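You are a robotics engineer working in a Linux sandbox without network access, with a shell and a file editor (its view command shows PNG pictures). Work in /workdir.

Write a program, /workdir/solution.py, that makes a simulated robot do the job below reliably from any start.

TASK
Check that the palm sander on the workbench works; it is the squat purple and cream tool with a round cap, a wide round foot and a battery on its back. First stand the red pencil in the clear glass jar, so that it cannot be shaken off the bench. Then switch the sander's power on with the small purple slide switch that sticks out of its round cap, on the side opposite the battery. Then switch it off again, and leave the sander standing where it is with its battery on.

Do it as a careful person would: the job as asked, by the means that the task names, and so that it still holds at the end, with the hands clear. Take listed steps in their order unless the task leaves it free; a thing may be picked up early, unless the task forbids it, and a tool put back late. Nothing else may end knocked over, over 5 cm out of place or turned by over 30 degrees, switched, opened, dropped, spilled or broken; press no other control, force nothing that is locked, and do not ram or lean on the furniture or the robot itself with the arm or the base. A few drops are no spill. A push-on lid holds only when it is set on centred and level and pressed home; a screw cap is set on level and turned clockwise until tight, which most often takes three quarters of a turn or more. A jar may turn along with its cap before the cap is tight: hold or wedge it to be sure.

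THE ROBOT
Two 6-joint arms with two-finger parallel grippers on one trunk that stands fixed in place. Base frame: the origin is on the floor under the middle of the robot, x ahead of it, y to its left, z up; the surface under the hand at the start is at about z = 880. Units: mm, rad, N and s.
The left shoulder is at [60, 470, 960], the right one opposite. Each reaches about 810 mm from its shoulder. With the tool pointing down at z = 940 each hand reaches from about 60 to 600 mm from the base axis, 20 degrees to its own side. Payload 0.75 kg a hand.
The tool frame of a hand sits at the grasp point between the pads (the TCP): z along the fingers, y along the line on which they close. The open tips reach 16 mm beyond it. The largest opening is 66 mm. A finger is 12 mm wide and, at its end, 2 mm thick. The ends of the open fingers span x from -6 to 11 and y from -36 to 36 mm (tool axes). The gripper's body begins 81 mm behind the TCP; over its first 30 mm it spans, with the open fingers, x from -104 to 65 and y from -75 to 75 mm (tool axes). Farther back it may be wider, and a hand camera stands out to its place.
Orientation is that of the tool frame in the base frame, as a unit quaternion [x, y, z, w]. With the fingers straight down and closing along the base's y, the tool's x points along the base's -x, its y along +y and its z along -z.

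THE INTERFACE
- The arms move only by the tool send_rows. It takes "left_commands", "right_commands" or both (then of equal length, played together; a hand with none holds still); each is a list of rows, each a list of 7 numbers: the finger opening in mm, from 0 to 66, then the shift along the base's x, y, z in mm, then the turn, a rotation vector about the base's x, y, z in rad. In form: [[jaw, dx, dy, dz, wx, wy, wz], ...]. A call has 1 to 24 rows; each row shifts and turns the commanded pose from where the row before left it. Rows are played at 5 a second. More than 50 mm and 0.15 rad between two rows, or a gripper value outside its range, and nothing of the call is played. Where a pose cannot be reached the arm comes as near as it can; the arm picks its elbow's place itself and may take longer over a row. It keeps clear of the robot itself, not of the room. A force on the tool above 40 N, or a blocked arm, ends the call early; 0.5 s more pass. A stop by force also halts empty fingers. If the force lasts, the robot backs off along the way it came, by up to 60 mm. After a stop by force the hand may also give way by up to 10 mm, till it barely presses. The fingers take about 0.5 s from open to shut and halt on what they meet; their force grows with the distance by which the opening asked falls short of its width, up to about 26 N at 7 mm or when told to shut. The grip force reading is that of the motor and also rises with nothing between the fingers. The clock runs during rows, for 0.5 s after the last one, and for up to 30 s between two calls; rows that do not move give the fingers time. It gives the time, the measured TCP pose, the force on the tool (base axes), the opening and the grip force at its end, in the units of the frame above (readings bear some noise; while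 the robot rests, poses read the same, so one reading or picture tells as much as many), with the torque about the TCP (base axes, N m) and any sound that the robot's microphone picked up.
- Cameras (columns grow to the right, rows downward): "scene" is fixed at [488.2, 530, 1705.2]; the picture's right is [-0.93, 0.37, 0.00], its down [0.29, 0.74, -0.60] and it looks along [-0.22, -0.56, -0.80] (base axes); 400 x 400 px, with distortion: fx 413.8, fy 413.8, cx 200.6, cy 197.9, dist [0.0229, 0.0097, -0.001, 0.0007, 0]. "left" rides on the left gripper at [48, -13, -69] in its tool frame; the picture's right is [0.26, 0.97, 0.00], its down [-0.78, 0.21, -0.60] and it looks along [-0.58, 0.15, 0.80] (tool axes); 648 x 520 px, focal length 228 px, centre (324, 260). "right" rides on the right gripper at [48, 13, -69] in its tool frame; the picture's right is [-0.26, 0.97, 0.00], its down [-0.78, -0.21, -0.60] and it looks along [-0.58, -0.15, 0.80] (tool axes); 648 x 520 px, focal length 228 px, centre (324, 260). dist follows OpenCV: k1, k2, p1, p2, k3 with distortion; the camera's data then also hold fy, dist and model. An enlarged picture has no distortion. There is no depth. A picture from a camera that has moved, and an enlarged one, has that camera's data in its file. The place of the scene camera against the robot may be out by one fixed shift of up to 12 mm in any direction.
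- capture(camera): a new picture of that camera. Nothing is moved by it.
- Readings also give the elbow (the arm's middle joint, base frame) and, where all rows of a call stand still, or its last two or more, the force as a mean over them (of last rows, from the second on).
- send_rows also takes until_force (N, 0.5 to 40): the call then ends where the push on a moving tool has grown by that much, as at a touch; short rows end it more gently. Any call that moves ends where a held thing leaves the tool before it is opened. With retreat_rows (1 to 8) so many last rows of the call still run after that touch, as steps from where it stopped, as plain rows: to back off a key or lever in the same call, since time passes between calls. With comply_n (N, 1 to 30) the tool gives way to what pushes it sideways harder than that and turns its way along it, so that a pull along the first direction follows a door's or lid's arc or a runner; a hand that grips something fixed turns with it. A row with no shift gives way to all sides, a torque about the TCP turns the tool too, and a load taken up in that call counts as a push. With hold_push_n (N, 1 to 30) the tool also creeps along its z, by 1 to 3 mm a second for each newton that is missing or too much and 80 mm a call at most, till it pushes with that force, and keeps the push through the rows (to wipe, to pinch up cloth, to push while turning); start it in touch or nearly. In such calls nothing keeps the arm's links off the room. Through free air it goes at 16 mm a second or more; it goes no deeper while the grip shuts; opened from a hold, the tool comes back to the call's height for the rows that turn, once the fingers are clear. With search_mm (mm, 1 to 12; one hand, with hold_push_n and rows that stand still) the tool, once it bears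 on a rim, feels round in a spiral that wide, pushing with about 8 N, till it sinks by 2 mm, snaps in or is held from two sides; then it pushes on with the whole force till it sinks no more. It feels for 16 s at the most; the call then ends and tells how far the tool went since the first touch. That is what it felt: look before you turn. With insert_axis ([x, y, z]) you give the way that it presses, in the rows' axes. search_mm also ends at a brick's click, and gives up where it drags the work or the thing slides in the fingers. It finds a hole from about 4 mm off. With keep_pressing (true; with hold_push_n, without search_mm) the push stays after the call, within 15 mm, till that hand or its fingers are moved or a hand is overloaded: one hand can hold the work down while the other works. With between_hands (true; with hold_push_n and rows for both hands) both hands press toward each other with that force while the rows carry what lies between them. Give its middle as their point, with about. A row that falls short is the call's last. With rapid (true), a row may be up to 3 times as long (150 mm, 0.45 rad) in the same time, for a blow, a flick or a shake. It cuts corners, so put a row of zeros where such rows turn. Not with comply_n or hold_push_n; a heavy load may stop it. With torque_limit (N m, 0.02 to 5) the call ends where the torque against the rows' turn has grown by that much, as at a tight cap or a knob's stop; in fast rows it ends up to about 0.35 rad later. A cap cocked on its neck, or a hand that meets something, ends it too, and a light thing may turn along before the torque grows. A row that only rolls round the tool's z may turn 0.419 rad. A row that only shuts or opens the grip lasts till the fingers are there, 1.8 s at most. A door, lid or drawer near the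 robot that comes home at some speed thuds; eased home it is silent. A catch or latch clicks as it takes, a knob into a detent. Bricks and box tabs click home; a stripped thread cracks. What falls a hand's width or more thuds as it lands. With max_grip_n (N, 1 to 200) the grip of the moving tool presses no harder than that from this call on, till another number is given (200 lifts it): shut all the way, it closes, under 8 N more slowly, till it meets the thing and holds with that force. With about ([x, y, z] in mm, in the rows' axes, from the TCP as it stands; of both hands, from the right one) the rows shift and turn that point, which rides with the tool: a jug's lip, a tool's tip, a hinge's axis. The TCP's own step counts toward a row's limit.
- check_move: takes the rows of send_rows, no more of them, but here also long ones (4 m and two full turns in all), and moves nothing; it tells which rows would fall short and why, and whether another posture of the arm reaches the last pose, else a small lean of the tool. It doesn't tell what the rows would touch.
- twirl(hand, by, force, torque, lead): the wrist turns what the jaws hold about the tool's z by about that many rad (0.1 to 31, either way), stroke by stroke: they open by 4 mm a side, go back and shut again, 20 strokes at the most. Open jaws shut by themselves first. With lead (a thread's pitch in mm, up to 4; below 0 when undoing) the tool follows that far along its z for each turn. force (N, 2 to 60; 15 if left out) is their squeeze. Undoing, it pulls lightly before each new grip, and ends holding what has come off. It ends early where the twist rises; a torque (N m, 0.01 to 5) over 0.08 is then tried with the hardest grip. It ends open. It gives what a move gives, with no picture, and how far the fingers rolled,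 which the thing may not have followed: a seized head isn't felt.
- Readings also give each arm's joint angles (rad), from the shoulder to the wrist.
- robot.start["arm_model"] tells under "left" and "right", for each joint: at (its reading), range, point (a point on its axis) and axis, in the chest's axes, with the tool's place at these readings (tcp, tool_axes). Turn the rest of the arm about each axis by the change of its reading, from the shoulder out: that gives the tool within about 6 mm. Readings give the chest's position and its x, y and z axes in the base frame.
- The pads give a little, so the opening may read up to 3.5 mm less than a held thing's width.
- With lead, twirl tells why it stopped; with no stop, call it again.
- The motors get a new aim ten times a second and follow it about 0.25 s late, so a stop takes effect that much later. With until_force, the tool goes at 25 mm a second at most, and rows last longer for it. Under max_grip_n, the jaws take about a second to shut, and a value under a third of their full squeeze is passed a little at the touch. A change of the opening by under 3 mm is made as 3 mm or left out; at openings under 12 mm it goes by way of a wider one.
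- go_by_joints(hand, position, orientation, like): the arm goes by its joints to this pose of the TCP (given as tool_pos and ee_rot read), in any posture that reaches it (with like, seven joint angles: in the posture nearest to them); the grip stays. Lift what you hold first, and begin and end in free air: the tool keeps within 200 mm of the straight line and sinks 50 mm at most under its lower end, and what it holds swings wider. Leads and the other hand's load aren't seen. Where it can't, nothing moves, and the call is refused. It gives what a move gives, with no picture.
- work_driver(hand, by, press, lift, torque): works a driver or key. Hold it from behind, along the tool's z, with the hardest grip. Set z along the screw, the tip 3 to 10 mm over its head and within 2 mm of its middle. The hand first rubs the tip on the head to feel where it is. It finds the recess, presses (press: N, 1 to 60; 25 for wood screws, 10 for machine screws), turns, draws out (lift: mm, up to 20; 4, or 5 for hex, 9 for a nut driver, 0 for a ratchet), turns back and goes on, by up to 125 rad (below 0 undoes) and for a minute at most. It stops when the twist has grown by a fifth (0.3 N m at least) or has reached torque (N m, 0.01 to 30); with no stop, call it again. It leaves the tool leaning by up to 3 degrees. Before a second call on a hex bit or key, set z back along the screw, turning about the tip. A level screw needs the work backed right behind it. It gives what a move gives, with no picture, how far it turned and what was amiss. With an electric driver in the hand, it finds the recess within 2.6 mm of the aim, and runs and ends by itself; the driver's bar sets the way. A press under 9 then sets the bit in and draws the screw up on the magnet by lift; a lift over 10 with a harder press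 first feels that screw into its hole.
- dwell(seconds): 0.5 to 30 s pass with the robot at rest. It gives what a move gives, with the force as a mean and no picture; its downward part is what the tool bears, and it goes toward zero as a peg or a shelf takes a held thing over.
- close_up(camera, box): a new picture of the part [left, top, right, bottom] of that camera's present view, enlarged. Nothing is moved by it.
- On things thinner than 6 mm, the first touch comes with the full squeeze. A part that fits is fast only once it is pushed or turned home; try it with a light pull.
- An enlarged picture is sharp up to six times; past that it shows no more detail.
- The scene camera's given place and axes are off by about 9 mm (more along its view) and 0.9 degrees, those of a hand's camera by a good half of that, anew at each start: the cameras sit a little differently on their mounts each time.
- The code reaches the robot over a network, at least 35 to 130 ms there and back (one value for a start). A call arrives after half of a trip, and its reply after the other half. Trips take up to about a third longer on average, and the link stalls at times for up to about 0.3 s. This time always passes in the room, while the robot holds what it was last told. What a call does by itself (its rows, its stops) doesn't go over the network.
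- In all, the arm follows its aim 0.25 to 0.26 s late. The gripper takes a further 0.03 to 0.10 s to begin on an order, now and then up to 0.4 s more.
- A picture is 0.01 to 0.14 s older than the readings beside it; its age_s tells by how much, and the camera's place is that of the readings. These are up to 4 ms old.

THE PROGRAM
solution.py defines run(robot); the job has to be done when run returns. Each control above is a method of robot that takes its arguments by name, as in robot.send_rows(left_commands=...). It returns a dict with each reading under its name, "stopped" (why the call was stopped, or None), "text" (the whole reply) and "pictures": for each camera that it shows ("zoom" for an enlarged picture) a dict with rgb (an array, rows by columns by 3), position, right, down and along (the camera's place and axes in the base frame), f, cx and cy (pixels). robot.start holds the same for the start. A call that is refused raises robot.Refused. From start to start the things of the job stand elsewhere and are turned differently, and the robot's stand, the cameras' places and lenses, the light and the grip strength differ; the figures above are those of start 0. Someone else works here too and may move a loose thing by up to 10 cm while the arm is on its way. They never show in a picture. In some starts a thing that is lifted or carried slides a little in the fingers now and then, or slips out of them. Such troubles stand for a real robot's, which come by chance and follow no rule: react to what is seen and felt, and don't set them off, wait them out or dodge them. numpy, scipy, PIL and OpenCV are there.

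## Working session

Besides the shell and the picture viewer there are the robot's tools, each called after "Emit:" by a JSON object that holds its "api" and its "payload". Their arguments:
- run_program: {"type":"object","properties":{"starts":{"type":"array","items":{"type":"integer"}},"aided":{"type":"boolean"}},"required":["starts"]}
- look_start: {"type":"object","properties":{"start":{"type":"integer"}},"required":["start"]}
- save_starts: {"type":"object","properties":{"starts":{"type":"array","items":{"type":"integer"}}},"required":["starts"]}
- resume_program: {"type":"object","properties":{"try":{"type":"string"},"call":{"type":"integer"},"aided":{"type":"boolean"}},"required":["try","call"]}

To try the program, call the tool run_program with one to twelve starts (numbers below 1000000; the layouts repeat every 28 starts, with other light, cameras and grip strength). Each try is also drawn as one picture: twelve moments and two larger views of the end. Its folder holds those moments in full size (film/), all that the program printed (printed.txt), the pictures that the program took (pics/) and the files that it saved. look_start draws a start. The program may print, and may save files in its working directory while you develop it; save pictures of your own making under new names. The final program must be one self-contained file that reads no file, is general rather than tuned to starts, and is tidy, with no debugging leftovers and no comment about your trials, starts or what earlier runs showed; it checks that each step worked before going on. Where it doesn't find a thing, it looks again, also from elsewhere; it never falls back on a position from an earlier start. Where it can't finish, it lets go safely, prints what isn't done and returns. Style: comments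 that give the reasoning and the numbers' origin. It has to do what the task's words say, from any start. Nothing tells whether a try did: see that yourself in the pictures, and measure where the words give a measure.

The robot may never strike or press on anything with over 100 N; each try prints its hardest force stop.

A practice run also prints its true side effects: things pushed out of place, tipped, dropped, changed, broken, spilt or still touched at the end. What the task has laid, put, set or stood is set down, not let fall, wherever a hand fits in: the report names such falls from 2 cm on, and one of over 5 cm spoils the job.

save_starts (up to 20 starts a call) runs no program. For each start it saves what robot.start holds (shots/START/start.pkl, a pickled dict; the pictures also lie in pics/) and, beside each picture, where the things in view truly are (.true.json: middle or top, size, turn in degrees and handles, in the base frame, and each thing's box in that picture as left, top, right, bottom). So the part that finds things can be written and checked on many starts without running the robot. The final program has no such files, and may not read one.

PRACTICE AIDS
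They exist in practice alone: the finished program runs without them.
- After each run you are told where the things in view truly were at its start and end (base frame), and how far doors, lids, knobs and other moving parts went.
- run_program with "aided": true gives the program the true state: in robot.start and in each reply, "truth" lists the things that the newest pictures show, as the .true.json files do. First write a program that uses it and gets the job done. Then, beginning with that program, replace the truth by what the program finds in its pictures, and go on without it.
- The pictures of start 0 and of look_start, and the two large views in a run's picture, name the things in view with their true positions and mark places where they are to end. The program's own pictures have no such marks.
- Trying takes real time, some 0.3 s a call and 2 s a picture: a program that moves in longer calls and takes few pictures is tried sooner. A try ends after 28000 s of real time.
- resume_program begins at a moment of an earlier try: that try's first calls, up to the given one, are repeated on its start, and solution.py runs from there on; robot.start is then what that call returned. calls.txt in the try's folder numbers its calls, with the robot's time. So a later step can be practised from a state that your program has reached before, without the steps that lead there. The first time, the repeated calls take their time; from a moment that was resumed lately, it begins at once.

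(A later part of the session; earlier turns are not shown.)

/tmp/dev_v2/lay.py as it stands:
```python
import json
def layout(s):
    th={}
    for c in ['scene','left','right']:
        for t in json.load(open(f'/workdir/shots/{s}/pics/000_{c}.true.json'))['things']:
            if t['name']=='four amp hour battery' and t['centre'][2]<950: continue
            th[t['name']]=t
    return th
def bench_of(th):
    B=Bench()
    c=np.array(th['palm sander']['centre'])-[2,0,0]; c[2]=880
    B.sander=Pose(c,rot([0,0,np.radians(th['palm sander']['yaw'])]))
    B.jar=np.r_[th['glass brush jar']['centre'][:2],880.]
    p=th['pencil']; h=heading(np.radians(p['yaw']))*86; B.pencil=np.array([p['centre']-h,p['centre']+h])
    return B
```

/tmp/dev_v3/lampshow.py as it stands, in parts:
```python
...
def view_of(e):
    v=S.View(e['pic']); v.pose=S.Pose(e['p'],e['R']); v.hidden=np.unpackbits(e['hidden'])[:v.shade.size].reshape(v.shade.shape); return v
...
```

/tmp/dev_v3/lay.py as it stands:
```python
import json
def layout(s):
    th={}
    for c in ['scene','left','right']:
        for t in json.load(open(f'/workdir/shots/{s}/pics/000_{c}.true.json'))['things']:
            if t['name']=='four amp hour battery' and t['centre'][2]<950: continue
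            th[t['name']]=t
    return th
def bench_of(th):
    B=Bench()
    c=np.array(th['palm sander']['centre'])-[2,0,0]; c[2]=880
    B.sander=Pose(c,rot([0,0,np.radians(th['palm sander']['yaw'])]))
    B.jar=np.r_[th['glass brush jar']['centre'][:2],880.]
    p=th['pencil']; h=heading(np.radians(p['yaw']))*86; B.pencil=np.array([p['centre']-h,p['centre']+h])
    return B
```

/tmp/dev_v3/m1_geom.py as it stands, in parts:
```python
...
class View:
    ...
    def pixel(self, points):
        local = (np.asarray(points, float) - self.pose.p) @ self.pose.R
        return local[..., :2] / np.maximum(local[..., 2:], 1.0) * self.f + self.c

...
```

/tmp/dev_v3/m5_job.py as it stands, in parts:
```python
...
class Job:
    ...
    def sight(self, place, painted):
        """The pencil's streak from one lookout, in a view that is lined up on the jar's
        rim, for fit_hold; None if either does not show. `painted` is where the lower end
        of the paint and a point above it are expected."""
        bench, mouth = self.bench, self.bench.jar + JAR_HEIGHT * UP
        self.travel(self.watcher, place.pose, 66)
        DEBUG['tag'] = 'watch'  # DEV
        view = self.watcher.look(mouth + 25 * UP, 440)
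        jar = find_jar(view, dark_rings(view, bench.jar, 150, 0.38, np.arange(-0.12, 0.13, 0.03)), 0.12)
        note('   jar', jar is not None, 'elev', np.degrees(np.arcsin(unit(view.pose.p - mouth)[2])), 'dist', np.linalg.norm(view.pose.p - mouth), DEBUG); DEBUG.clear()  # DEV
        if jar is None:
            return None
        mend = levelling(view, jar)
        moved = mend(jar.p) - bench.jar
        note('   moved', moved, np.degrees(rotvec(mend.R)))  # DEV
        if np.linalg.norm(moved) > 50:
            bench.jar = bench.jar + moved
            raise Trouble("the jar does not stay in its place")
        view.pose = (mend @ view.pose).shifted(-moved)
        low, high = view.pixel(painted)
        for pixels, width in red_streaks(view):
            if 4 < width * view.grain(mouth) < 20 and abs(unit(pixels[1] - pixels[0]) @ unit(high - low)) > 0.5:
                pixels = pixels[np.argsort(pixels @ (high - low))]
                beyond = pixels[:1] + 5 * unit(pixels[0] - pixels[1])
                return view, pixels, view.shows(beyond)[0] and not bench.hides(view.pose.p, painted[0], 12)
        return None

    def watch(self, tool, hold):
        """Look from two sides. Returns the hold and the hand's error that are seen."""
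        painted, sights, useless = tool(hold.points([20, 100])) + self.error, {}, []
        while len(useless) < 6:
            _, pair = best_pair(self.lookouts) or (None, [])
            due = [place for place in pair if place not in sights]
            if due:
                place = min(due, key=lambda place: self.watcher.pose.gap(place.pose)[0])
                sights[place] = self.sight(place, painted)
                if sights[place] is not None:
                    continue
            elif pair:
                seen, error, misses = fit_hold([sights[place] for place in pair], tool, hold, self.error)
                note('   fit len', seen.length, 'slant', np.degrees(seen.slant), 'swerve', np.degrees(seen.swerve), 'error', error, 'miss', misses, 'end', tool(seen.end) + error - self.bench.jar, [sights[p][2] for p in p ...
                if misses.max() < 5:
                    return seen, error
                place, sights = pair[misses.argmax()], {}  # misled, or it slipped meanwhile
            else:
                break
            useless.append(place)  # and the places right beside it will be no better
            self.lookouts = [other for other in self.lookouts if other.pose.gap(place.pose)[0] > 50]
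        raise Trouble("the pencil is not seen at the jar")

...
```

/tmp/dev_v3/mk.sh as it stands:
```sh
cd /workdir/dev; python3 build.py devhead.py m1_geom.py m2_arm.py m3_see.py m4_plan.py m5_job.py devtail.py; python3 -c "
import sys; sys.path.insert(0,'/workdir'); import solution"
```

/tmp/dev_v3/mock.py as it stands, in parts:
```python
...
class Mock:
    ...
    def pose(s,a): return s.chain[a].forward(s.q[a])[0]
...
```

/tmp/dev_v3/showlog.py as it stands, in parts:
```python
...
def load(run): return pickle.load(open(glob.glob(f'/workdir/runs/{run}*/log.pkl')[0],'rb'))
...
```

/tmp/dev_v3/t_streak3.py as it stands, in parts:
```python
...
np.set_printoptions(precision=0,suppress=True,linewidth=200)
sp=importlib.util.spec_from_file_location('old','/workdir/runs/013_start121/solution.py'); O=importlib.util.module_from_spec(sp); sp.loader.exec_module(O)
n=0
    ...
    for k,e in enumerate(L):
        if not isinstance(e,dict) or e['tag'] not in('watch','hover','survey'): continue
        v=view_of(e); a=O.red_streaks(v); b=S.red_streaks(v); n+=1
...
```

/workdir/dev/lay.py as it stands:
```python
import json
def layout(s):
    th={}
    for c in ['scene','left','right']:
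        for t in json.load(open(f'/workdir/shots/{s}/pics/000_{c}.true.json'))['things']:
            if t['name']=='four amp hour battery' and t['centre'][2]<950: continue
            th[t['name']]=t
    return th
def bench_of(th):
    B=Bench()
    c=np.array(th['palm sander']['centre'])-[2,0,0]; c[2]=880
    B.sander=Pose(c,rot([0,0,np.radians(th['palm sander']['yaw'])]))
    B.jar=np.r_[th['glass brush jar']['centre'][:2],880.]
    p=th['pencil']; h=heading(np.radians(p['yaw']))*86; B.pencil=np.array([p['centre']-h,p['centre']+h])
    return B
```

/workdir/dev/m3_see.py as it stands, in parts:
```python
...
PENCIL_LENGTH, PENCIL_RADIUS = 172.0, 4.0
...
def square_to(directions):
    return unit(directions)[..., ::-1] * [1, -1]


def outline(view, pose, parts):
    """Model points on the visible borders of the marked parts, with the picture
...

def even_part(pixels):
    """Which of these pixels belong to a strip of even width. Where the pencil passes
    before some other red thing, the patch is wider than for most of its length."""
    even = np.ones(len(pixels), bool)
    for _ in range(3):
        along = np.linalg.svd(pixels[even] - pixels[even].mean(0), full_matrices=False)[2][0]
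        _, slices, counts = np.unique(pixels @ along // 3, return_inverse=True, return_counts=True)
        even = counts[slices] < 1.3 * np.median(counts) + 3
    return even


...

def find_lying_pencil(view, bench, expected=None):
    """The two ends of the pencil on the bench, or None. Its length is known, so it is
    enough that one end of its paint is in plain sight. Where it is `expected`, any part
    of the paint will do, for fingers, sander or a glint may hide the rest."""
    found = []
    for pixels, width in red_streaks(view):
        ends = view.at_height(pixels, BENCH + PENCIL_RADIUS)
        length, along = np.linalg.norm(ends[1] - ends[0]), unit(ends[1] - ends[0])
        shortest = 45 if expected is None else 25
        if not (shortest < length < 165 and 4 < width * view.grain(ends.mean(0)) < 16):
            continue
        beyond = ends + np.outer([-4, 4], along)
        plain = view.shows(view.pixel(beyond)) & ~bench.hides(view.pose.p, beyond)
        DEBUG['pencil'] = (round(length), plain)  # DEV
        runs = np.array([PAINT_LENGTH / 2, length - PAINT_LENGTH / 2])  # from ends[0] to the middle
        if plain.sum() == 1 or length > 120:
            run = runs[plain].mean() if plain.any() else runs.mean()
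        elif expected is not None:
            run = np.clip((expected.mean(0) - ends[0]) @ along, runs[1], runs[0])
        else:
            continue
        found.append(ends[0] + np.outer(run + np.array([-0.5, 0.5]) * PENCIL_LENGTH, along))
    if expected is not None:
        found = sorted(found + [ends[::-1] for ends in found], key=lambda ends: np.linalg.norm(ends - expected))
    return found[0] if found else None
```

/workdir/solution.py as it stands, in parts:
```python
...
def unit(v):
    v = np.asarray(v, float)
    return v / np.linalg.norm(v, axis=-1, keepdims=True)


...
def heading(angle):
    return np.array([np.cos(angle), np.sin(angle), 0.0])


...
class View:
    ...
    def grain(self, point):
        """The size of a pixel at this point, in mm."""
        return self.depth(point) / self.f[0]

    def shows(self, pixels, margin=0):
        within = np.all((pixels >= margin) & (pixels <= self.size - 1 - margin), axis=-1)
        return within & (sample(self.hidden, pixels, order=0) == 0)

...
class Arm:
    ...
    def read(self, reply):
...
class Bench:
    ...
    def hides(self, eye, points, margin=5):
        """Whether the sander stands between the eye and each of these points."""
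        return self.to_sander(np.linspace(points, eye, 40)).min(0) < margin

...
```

View /workdir/pics/m.png

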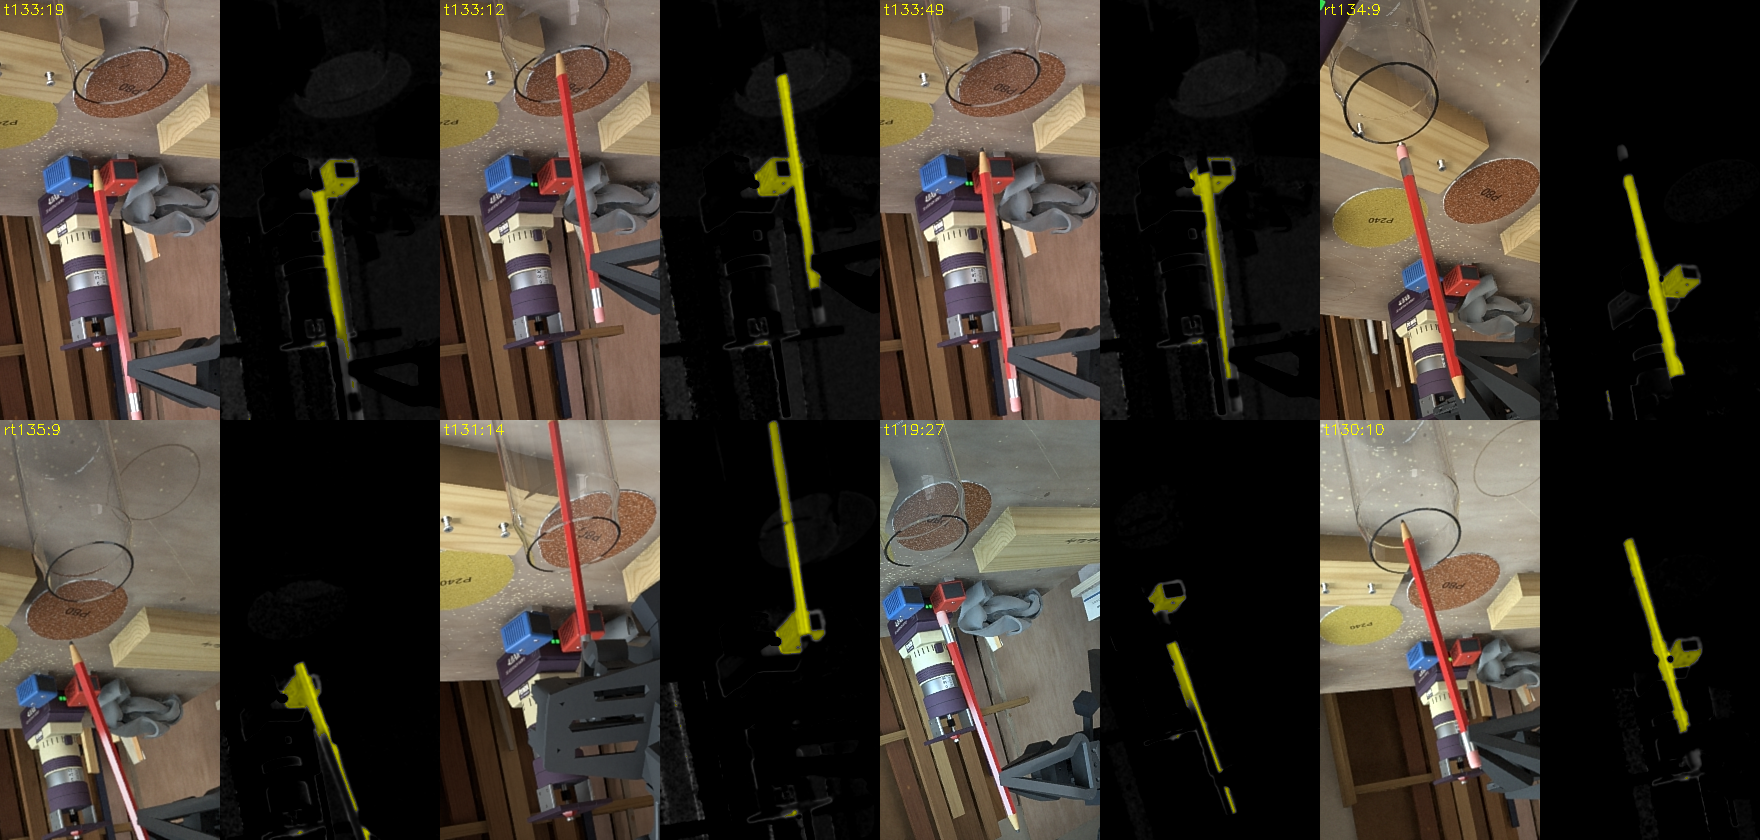

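```bash
cd /workdir/dev; python3 - <<'E'
s=open('m3_see.py').read()
a=s.index('def even_part'); b=s.index('def find_lying_pencil')
new='''def densest_strip(pixels, width):
    """Which of these pixels lie in the straight strip of that width that holds the most."""
    most, chosen = 0, None
    for angle in np.radians(np.arange(180)):
        aside = pixels @ heading(angle)[:2]
        edges = np.sort(aside)
        counts = np.searchsorted(edges, edges + width) - np.arange(len(edges))
        if counts.max() > most:
            most, edge = counts.max(), edges[counts.argmax()]
            chosen = (aside >= edge) & (aside < edge + width)
    return chosen


def red_streaks(view, broadest=np.inf):
    """Straight red streaks in the picture, largest first, each as its two end pixels, its
    width, and whether each end is clear of other red. Pieces in one line are joined, as
    glints and the jar's rim cut it; what is over `broadest` pixels wide is a thing behind."""
    _, labels, stats, _ = cv2.connectedComponentsWithStats((view.red > 0.5).astype(np.uint8))
    large = np.flatnonzero(stats[1:, cv2.CC_STAT_AREA] >= 12) + 1
    pixels = np.argwhere(np.isin(labels, large))[:, ::-1]
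    owner = labels[pixels[:, 1], pixels[:, 0]]
    streaks = []
    for label in large[np.argsort(-stats[large, cv2.CC_STAT_AREA])][:8]:
        members = owner == label
        if members.sum() < 12:
            continue
        owner[members] = 0
        members[members] = densest_strip(pixels[members], broadest)
        for _ in range(3):
            middle = pixels[members].mean(0)
            _, spread, axes = np.linalg.svd(pixels[members] - middle, full_matrices=False)
            width = spread[1] * np.sqrt(12 / members.sum()) + 1  # of an evenly filled strip
            run, aside = axes @ (pixels - middle).T
            past = np.abs(run - np.clip(run, run[members].min(), run[members].max()))
            # A piece that mostly lies beside the line is some other red thing.
            in_line = np.bincount(owner, np.abs(aside)) < 0.4 * width * np.bincount(owner)
            members = members | (in_line[owner] & (owner > 0) & (past < 6 * width))
        owner[members] = 0
        if spread[0] > 3 * spread[1]:
            ends = middle + np.outer([run[members].min(), run[members].max()], axes[0])
            beside = np.linalg.norm(pixels[~members] - ends[:, None], axis=2) < 2 * width
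            streaks.append((ends, width, beside.sum(1) < 12))
    return streaks


'''
s=s[:a]+new+s[b:]
s=s.replace("    for pixels, width in red_streaks(view):\n        ends = view.at_height","    for pixels, width, _ in red_streaks(view):\n        ends = view.at_height")
open('m3_see.py','w').write(s)
s=open('m5_job.py').read()
old=s[s.index("        for pixels, width in red_streaks(view):"):s.index("    def watch(self")]
new='''        for pixels, width, clear in red_streaks(view, 3 * PENCIL_RADIUS / view.grain(mouth)):
            if width * view.grain(mouth) > 4 and abs(unit(pixels[1] - pixels[0]) @ unit(high - low)) > 0.5:
                order = np.argsort(pixels @ (high - low))
                lower, upper = pixels[order]
                whole = clear[order[0]] and view.shows(lower[None] + 5 * unit(lower - upper))[0]
                return view, pixels[order], whole and not bench.hides(view.pose.p, painted[0], 12)
        return None

'''
s=s.replace(old,new)
open('m5_job.py','w').write(s)
E
sh mk.sh
cat > t_streak4.py <<'E'
import sys, pickle, numpy as np, cv2, glob, importlib.util
from lampshow import *
np.set_printoptions(precision=0,suppress=True,linewidth=200)
sp=importlib.util.spec_from_file_location('old','/workdir/runs/016_start133/solution.py'); O=importlib.util.module_from_spec(sp); sp.loader.exec_module(O)
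n=0; unclear=0
for run in sorted(glob.glob('/workdir/runs/01[5-6]_*')):
    L=pickle.load(open(run+'/log.pkl','rb'))
    for k,e in enumerate(L):
        if not isinstance(e,dict) or e['tag'] not in('watch',): continue
        v=view_of(e)
        jar=[t for t in e['truth'] if 'jar' in t['name']]
        if not jar: continue
        key=[x for x in ('middle','top','position','centre') if x in jar[0]][0]
        mouth=np.r_[jar[0][key][:2],988]; g=v.grain(mouth)
        a=[x for x in O.red_streaks(v) if 4<x[1]*g<20]; b=[x for x in S.red_streaks(v,12/g) if x[1]*g>4]; n+=1
        if not a and not b: continue
        if bool(a)!=bool(b) or min(np.abs(a[0][0]-b[0][0]).max(),np.abs(a[0][0]-b[0][0][::-1]).max())>4 or not b[0][2].all():
            print(run[-12:],k,[(x[0].ravel(),round(x[1]*g)) for x in a[:1]],[(x[0].ravel(),round(x[1]*g),x[2]*1) for x in b[:1]],len(b))
print(n)
E
OMP_NUM_THREADS=1 python3 t_streak4.py 2>&1 | sed 's/array//g' | cut -c1-150 | head -120
```

```text
015_start112 9 [(([339., 298., 383., 487.]), 8)] [(([339., 298., 383., 487.]), 8, ([0, 1]))] 1
015_start112 13 [(([309.,  80., 349., 298.]), 7)] [(([309.,  80., 349., 298.]), 7, ([1, 0]))] 1
015_start112 14 [(([312.,  73., 385., 288.]), 7)] [(([312.,  73., 385., 288.]), 7, ([1, 0]))] 1
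015_start113 9 [(([339., 312., 388., 500.]), 8)] [(([339., 312., 388., 500.]), 8, ([0, 1]))] 1
015_start113 13 [(([310.,  90., 348., 304.]), 9)] [(([310.,  90., 348., 304.]), 9, ([1, 0]))] 1
015_start113 14 [(([307.,  70., 370., 283.]), 8)] [(([307.,  70., 370., 283.]), 8, ([1, 0]))] 1
015_start119 13 [(([518., 261., 443., 287.]), 14)] [(([517., 259., 442., 286.]), 12, ([1, 0]))] 1
015_start119 14 [(([413., 169., 374., 189.]), 7)] [(([413., 169., 374., 189.]), 7, ([0, 1]))] 1
015_start119 17 [] [(([532., 257., 448., 283.]), 12, ([1, 0]))] 1
015_start119 26 [(([329., 405., 296., 297.]), 19)] [(([288., 299., 332., 404.]), 10, ([0, 1]))] 1
015_start121 10 [] [(([358., 227., 353., 417.]), 10, ([1, 1]))] 1
015_start131 10 [(([371., 348., 406., 520.]), 8)] [(([371., 348., 406., 520.]), 8, ([0, 1]))] 1
015_start131 14 [(([346., 101., 370., 332.]), 19)] [(([373., 332., 344., 101.]), 10, ([0, 1]))] 1
015_start135 9 [(([301., 347., 381., 517.]), 18)] [(([305., 345., 380., 518.]), 10, ([0, 1]))] 1
015_start135 11 [(([332., 312., 364., 499.]), 17)] [(([328., 313., 365., 499.]), 8, ([1, 1]))] 2
015_start135 15 [(([284., 111., 319., 302.]), 7)] [(([ 19., 349.,  77., 353.]), 12, ([0, 0]))] 2
016_start126 9 [] [(([320., 301., 379., 501.]), 10, ([1, 1]))] 1
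016_start130 9 [(([355., 304., 393., 504.]), 18)] [(([349., 305., 394., 503.]), 10, ([0, 1]))] 1
016_start130 10 [] [(([317., 219., 375., 410.]), 9, ([1, 1]))] 1
016_start130 11 [] [(([319., 239., 375., 428.]), 9, ([1, 1]))] 1
016_start132 15 [(([383.,   0., 373., 176.]), 7)] [(([383.,   0., 373., 176.]), 7, ([0, 1]))] 1
016_start133 11 [(([341., 266., 362., 456.]), 16)] [(([364., 455., 337., 266.]), 10, ([1, 0]))] 1
016_start133 12 [] [(([351., 174., 384., 388.]), 9, ([1, 1]))] 1
016_start133 13 [] [(([349., 166., 380., 381.]), 9, ([1, 1]))] 1
016_start133 14 [] [(([342., 169., 386., 373.]), 9, ([1, 1]))] 1
016_start133 15 [] [(([341., 161., 385., 368.]), 10, ([1, 1]))] 1
016_start133 17 [] [(([351., 157., 384., 374.]), 9, ([1, 1]))] 1
016_start133 19 [(([338., 260., 348., 459.]), 19)] [(([332., 261., 351., 459.]), 11, ([0, 0]))] 1
016_start133 20 [(([338., 260., 348., 458.]), 19)] [(([332., 261., 351., 458.]), 11, ([0, 0]))] 1
016_start133 23 [] [(([332., 259., 348., 459.]), 11, ([0, 0]))] 1
016_start133 24 [] [(([332., 258., 349., 458.]), 11, ([0, 0]))] 1
016_start133 27 [] [(([330., 258., 350., 457.]), 11, ([0, 0]))] 1
016_start133 28 [] [(([330., 258., 350., 457.]), 11, ([0, 0]))] 1
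016_start133 31 [(([337., 256., 345., 453.]), 20)] [(([330., 259., 349., 454.]), 11, ([0, 0]))] 1
016_start133 32 [(([337., 256., 345., 453.]), 20)] [(([329., 258., 349., 454.]), 11, ([0, 0]))] 1
016_start133 35 [(([338., 260., 350., 456.]), 19)] [(([333., 261., 353., 456.]), 11, ([0, 0]))] 1
016_start133 36 [(([338., 259., 350., 455.]), 19)] [(([333., 260., 353., 455.]), 11, ([0, 0]))] 1
016_start133 39 [] [(([331., 259., 347., 454.]), 11, ([0, 0]))] 1
016_start133 40 [] [(([331., 259., 347., 453.]), 11, ([0, 0]))] 1
016_start133 49 [(([336., 258., 357., 477.]), 16)] [(([360., 477., 332., 267.]), 9, ([1, 0]))] 1
016_start133 50 [] [(([339., 189., 376., 398.]), 9, ([1, 1]))] 1
016_start133 51 [] [(([339., 180., 376., 392.]), 9, ([1, 1]))] 1
016_start133 52 [] [(([327., 170., 379., 376.]), 9, ([1, 1]))] 1
016_start133 53 [] [(([329., 177., 379., 379.]), 9, ([1, 1]))] 1
016_start133 54 [] [(([326., 195., 366., 375.]), 9, ([1, 1]))] 1
016_start133 55 [] [(([339., 171., 377., 385.]), 9, ([1, 1]))] 1
016_start133 57 [(([334., 257., 351., 487.]), 18)] [(([330., 258., 354., 487.]), 10, ([0, 1]))] 1
016_start133 58 [(([335., 257., 351., 487.]), 19)] [(([330., 258., 354., 487.]), 10, ([0, 1]))] 1
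016_start133 61 [(([335., 258., 353., 486.]), 19)] [(([330., 259., 357., 486.]), 10, ([0, 1]))] 1
016_start133 62 [(([335., 258., 354., 487.]), 19)] [(([330., 259., 357., 487.]), 10, ([0, 1]))] 1
016_start133 64 [(([387., 344., 427., 514.]), 8)] [(([587., 357., 647., 356.]), 13, ([0, 0]))] 2
016_start133 66 [] [(([341., 167., 367., 383.]), 9, ([1, 1]))] 1
016_start133 71 [(([311.,  13., 379., 257.]), 13)] [(([310.,  13., 382., 256.]), 10, ([1, 0]))] 1
016_start134 8 [] [(([317., 251., 365., 458.]), 9, ([1, 0]))] 1
016_start134 9 [] [(([317., 275., 367., 475.]), 9, ([1, 1]))] 1
016_start134 10 [] [(([319., 271., 367., 467.]), 10, ([1, 1]))] 1
016_start134 11 [] [(([318., 268., 369., 460.]), 9, ([1, 1]))] 1
245
```

```bash
cd /workdir/dev; python3 - <<'E'
s=open('m5_job.py').read()
old=s[s.index("        low, high = view.pixel(painted)\n"):s.index("    def watch(self")]
new='''        (low, high), grain = view.pixel(painted), view.grain(mouth)
        for pixels, width, clear in red_streaks(view, 3 * PENCIL_RADIUS / grain):
            order = np.argsort(pixels @ (high - low))
            lower, upper = pixels[order]
            way = unit(upper - lower)
            # A slip may swing the pencil by 60 degrees; with the arm's error that makes 80 mm.
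            near = way @ unit(high - low) > 0.5 and abs((high - lower) @ square_to(way)) * grain < 80
            if near and width * grain > PENCIL_RADIUS:
                whole = clear[order[0]] and view.shows(lower[None] - 5 * way)[0]
                return view, pixels[order], whole and not bench.hides(view.pose.p, painted[0], 12)
        return None

'''
s=s.replace(old,new)
open('m5_job.py','w').write(s)
E
sh mk.sh; OMP_NUM_THREADS=1 python3 t_streak3.py 2>&1 | tail -5 | cut -c1-200; grep -n "red_streaks\|def sight\|sight" mock.py
```

```text
013_start119 116 watch [(array([280., 263., 362., 484.]), 10)] [(array([303., 330., 364., 483.]), 8)]
013_start119 119 watch [(array([280., 267., 364., 489.]), 10)] [(array([304., 335., 366., 488.]), 8)]
013_start119 120 watch [(array([280., 267., 364., 489.]), 10)] [(array([304., 335., 366., 488.]), 8)]
013_start119 123 watch [(array([279., 270., 365., 493.]), 9)] [(array([304., 339., 366., 493.]), 8)]
457
133:    S.red_streaks=streaks
```

```bash
cd /workdir; python3 - <<'E'
import glob,re,numpy as np
for pre in ('015','016'):
    n=[];last=[];t=[]
    for f in glob.glob(f'runs/{pre}_*/notes.txt'):
        L=open(f).read().split('\n'); cur=[]
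        for l in L+['']:
            if l.startswith('      settle'):
                v=[float(x) for x in re.findall(r'-?\d+\.\d*',l)]; cur.append(np.linalg.norm(v[:3]))
            elif cur: n.append(len(cur)); last.append(cur[-1]); cur=[]
    print(pre,len(n),np.mean(n),np.percentile(last,[50,90,99,100]))
E
grep -h "pinch" runs/016_*/notes.txt | cut -c1-60 | head -30; grep -c BLOCKED runs/016_*/notes.txt
```

```text
015 300 2.24 [1.28646657 3.36169243 4.27647625 7.02068373]
016 408 2.286764705882353 [1.3379036  3.47590492 3.9641726  7.09083916]
pinch 15.40 [-0.1 -1.3 -0.3]
pinch 15.40 [-0.2 -0.1  0. ]
pinch 15.30 [0.4 1.1 1.1]
pinch 15.10 [ 0.5 -0.7 -0.2]
pinch 15.20 [-0.4 -0.7  1.1]
pinch 15.20 [-0.9 -0.2  0.1]
pinch 15.20 [ 0.3 -2.  -0.4]
pinch 15.20 [ 0.4 -0.5  0.8]
pinch 15.10 [ 0.9 -1.3 -0.3]
pinch 15.10 [ 0.9 -0.5 -0.2]
pinch 15.20 [ 0.1 -1.   0.7]
pinch 15.20 [-0.7  0.3  0.1]
pinch 15.10 [-0.8 -0.9 -0.7]
pinch 15.10 [ 0.3 -0.7 -0.8]
pinch 15.40 [ 0.5  0.9 -0.5]
pinch 15.40 [-0.2  0.5 -0.1]
pinch 15.40 [ 0.1 -0.6 -0.1]
pinch 15.40 [0.1 0.2 0.8]
pinch 15.10 [ 0.2  0.5 -0.9]
pinch 15.10 [0.6 0.7 0.1]
pinch 15.40 [-0.7  0.  -0.7]
pinch 15.40 [-0.  0. -0.]
pinch 15.20 [-0.  -0.1  0.4]
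pinch 15.20 [ 0.7 -0.5  0.2]
runs/016_start122/notes.txt:0
runs/016_start124/notes.txt:0
runs/016_start125/notes.txt:0
runs/016_start126/notes.txt:0
runs/016_start127/notes.txt:0
runs/016_start128/notes.txt:0
runs/016_start129/notes.txt:0
runs/016_start130/notes.txt:0
runs/016_start132/notes.txt:0
runs/016_start133/notes.txt:0
runs/016_start134/notes.txt:0
runs/016_start137/notes.txt:0
```

```bash
cd /workdir/dev; sed -n 105,150p mock.py; sed -e "s/013_start121/016_start133/; s/01\[0-4\]/01[5-6]/; s/('watch','hover','survey')/('hover','survey','tile')/" t_streak3.py > t_streak5.py; OMP_NUM_THREADS=1 python3 t_streak5.py | tail
```

```text
                if s.B.to_sander(e).min()<2: s.event('HIT pencil-sander %s'%p.p.round())
                if np.any((x[:,2]<108)&(rr>31)&(rr<40)): s.event('HIT pencil-jar')
                if e[:,2].min()<BENCH-3: s.event('HIT pencil-bench')
        s.t+=0.6
        return s.reply(text)
    def close_up(s,camera,box):
        k=648/(box[2]-box[0]); c=s.pose(camera)@s.eye[camera]; s.t+=0.3
        assert 0<=box[0]<box[2]<=648 and 0<=box[1]<box[3]<=520, box
        pic=dict(rgb=np.zeros((int((box[3]-box[1])*k),648,3),np.uint8),f=228*k,cx=(324-box[0])*k,cy=(260-box[1])*k,position=c.p,right=c.R[:,0],down=c.R[:,1],along=c.R[:,2])
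        return dict(s.reply(),pictures={'zoom':pic})
def stub(m):
    def vis(v,p): return v.shows(v.pixel(p))&(v.depth(p)>10)
    def sander(v,*a): return m.B.sander if vis(v,m.B.sander(S.CAP)).mean()>0.7 else None
    S.find_sander=sander; S.fit_sander=lambda v,*a: m.B.sander if vis(v,m.B.sander(S.CAP)).mean()>0.2 else None
    S.fit_fingers=lambda s:(S.DEBUG.update(fingers=1),Pose())[1]
    S.lamp_lit=lambda v,s:m.on
    def rings(v,c,reach,least,nods=None):
        r=m.B.jar+108*UP+S.rings([(30,0)],12)
        return [Pose(m.B.jar+108*UP)] if (vis(v,r)&~m.B.hides(v.pose.p,r,0)).mean()>0.7 and np.abs(m.B.jar-c).max()<reach else []
    S.dark_rings=rings; S.find_jar=lambda v,g,c:Pose(m.B.jar) if g else None
    def streaks(v):
        e=m.pencil(); p=np.linspace(*e,173)[19:154]; ok=vis(v,p)&~m.B.hides(v.pose.p,p,0)
        if m.held and np.linalg.norm(v.pose.p-m.pose(m.by).p)>110:
            b=m.pose(m.by)(S.hand_points(6)); b=b[v.depth(b)<v.depth(p).mean()]
            if len(b): ok&=np.linalg.norm(v.pixel(p)[:,None]-v.pixel(b),axis=2).min(1)*v.grain(p[60])>7
        if ok.sum()<25: return []
        i=np.flatnonzero(ok); px=v.pixel(p[[i[0],i[-1]]])
        return [(px,8/v.grain(p[60]))] if np.linalg.norm(px[1]-px[0])*v.grain(p[60])>24 else []
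    S.red_streaks=streaks
def once(lay,seed,verbose=False,**k):
    m=Mock(lay,seed,**k); stub(m); S.NOTES.clear(); S.LOG.clear(); t=time.time()
    try: S._run(m)
    except Exception: print(traceback.format_exc()[-1200:])
    ok=m.in_jar and m.ever and not m.on
    tr=[n[8:48] for n in S.NOTES if n.startswith('TROUBLE')]
    print('ok ' if ok else 'FAIL',lay,seed,'t %d cpu %d'%(m.t,time.time()-t),m.ev,tr[:7],flush=True)
    if verbose: print('\n'.join(n for n in S.NOTES if 'settle' not in n))
if __name__=='__main__':
    mode=sys.argv[1]
    if mode=='calm':
        for lay in range(int(sys.argv[2]),28,2): once(lay,0,pn=0,ps=0,pd=0,pj=0)
    elif mode=='other':
        for lay in range(int(sys.argv[2]),28,2): once(lay,0,pn=0,ps=0,pd=0,pj=0,mirror=lay%4<2,yaw=0 if lay%4<2 else lay*0.9)
    elif mode=='one': once(int(sys.argv[2]),int(sys.argv[3]),True,**(dict(pn=0,ps=0,pd=0,pj=0) if sys.argv[3]=='0' else {}))
    else:
        for seed in range(int(sys.argv[2]),int(sys.argv[3])): once(seed%28,seed)
187
```

```bash
cd /workdir/dev; sed -i 's/    def streaks(v):/    def streaks(v,b=0):/; s|return \[(px,8/v.grain(p\[60\]))\]|return [(px,8/v.grain(p[60]),np.array([True,True]))]|' mock.py
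cat > m0_doc.py <<'E'
"""Check a palm sander: stand the red pencil in the glass jar, then switch the sander on
and off again with the slide switch on its cap.

A hand's camera finds sander, jar and pencil by their colour and outline. The arm on the
jar's side pinches the pencil and lowers it to the jar's floor, while the other hand's
camera watches from two sides. Then a hand pinches the switch and slides it over and back;
the power lamp on the cap tells whether that worked. Units are mm, rad and N.
"""

E
cat > final.py <<'E'
import re,sys
src=''.join(open('/workdir/dev/'+f).read() for f in 'm0_doc.py m1_geom.py m2_arm.py m3_see.py m4_plan.py m5_job.py'.split())
out=''.join(l for l in src.splitlines(True) if not l.rstrip().endswith('# DEV'))
open(sys.argv[1],'w').write(out)
E
python3 final.py /tmp/final.py; awk 'length>110{print FILENAME": "FNR": "length": "$0}' /tmp/final.py; grep -n "DEBUG\|note(\|LOG\|DEV" /tmp/final.py; wc /tmp/final.py; awk 'length>100' /tmp/final.py | wc -l
```

```text
/tmp/final.py: 745: 112:         found = sorted(found + [ends[::-1] for ends in found], key=lambda ends: np.linalg.norm(ends - expected))
/tmp/final.py: 932: 115:     for dx, y, angle in itertools.product((-30, -70), np.arange(-100, 451, 50), np.radians(np.arange(0, 360, 45))):
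/tmp/final.py: 1299: 111:                for slant in np.linspace(held.slant, level.slant, 2 + int(abs(held.slant - level.slant) / 0.2))]
 1550  9716 77201 /tmp/final.py
26
```

```bash
cd /workdir/dev; (OMP_NUM_THREADS=1 timeout 560 python3 mock.py calm 0 > /tmp/c0.txt 2>&1 &); OMP_NUM_THREADS=1 timeout 560 python3 mock.py mc 300 314 > /tmp/c1.txt 2>&1; sleep 20; cut -c1-170 /tmp/c0.txt /tmp/c1.txt
```

```text
ok  0 0 t 142 cpu 2 [] []
ok  2 0 t 144 cpu 2 [] []
ok  4 0 t 142 cpu 2 [] []
ok  6 0 t 149 cpu 3 [] []
ok  8 0 t 141 cpu 2 [] []
ok  10 0 t 145 cpu 3 [] []
ok  12 0 t 147 cpu 2 [] []
ok  14 0 t 148 cpu 2 [] []
ok  16 0 t 146 cpu 2 [] []
ok  18 0 t 146 cpu 2 [] []
ok  20 0 t 137 cpu 2 [] []
ok  22 0 t 137 cpu 2 [] []
ok  24 0 t 141 cpu 2 [] []
ok  26 0 t 142 cpu 2 [] []
ok  20 300 t 137 cpu 2 [] []
ok  21 301 t 190 cpu 2 ['nudge', 'slip-out', 'drop 44'] ['the pencil is no longer where it lay', 'the pencil is not in the fingers']
ok  22 302 t 137 cpu 2 [] []
ok  23 303 t 174 cpu 2 ['nudge'] ['the pencil is no longer where it lay']
ok  24 304 t 141 cpu 2 [] []
ok  25 305 t 145 cpu 2 [] []
ok  26 306 t 202 cpu 5 ['nudge', 'jar nudge', 'slip 0.40'] ['the pencil is no longer where it lay', 'the jar does not stay in its place']
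ok  27 307 t 145 cpu 2 [] []
ok  0 308 t 142 cpu 2 [] []
ok  1 309 t 178 cpu 2 ['nudge'] ['the pencil is no longer where it lay']
ok  2 310 t 144 cpu 2 [] []
ok  3 311 t 148 cpu 2 [] []
ok  4 312 t 184 cpu 3 ['nudge', 'slip -0.30'] ['the pencil is no longer where it lay']
ok  5 313 t 154 cpu 2 ['nudge'] ['the pencil is no longer where it lay']
```

```bash
cd /workdir/dev; for f in m1_geom.py m2_arm.py m3_see.py m4_plan.py m5_job.py; do awk -v f=$f 'length>100 && !/# DEV$/{print f":"FNR": "$0}' $f; done
```

```text
m3_see.py:238:         yield view, ring[keep], normals[keep], strongest(steps[side:-side], dark, 1, reach, contrast)
m3_see.py:250:     lines = ramp(cv2.morphologyEx(view.shade, cv2.MORPH_BLACKHAT, np.ones((width, width))), 0.08, 0.4)
m3_see.py:271:         if share > 0.5 and start.gap(rim)[0] < 0.12 * view.depth(start.p) and rim.R[2, 2] > np.cos(0.17):
m3_see.py:347:         found = sorted(found + [ends[::-1] for ends in found], key=lambda ends: np.linalg.norm(ends - expected))
m4_plan.py:59:         radius, height = (65, JAR_FLOOR + PENCIL_LENGTH) if self.jar_filled else (JAR_RADIUS, JAR_HEIGHT)
m4_plan.py:121:         return with_point_at(rot(self.roll * along) @ hand_facing(along, -self.slant), self.end, lower)
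m4_plan.py:137:     worth = np.interp(room, [-6, 3, 10, 25], [-25, 3, 10, 16]) + 30 * min(*map(chain.ease, postures), 0.5)
m4_plan.py:152:         if (bench.room(path, pencil) > min(pencil_room, margin) and bench.room(path, hand) > min(hand_room, 3)
m4_plan.py:165:     for_fetching = (np.arange(160, 10, -21), (0.6, 0.4, 0.2, -0.1, -0.4, -0.7), (0, -0.25, 0.25, -0.5, 0.5))
m4_plan.py:168:         for ends, length, slant, roll in itertools.product((bench.pencil, bench.pencil[::-1]), *choices):
m4_plan.py:172:                 again = sum(np.all(np.less(hold.lying(*ends).gap(pose), (25, 0.1))) for pose in failed)
m4_plan.py:186:     for dx, y, angle in itertools.product((-30, -70), np.arange(-100, 451, 50), np.radians(np.arange(0, 360, 45))):
m4_plan.py:206:         ends = [bench.jar + (JAR_HEIGHT + 45) * UP, bench.jar + (JAR_HEIGHT - 25) * UP, foot + 15 * UP]
m4_plan.py:214:             found.append((min(room, 30) + 40 * min(ease, 0.5) - 30 * tilt - 10 * swing, poses, postures))
m5_job.py:7: SEARCH = [(400, 160), (440, 300), (320, 220), (430, 0), (320, 60), (520, 150), (330, 380), (420, -130)]
m5_job.py:61:         for angle, (rise, drop) in itertools.product((0, 0.2, 0.4), heights if last is not None else []):
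m5_job.py:78:         loads = [self.hold.sweep(), self.hold.points()] if arm is self.holder and self.hold else [hand[:0]]
m5_job.py:143:                 poses = (aimed(hand_facing(heading(forward), lean), target, far) for far in (420, 380))
m5_job.py:149:                 missing = [name for name in ("sander", "jar", "pencil") if getattr(found, name) is None]
m5_job.py:227:         arc = [with_point_at(axes, Hold(held.length, slant).points([low * PENCIL_LENGTH])[0], ends[low])
m5_job.py:228:                for slant in np.linspace(held.slant, level.slant, 2 + int(abs(held.slant - level.slant) / 0.2))]
m5_job.py:247:         jar = find_jar(view, dark_rings(view, bench.jar, 150, 0.38, np.arange(-0.12, 0.13, 0.03)), 0.12)
m5_job.py:264:             near = way @ unit(high - low) > 0.5 and abs((high - lower) @ square_to(way)) * grain < 80
m5_job.py:282:                 seen, error, misses = fit_hold([sights[place] for place in pair], tool, hold, self.error)
m5_job.py:341:         tool = with_point_at(hand_facing(heading(0), np.pi / 2), upright.end, bench.jar + JAR_FLOOR * UP)
m5_job.py:421:                 if not arm.settle(bench.sander @ pinch.shifted(by), within=1.2, stride=10, jaw=JAW_WIDE):
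```

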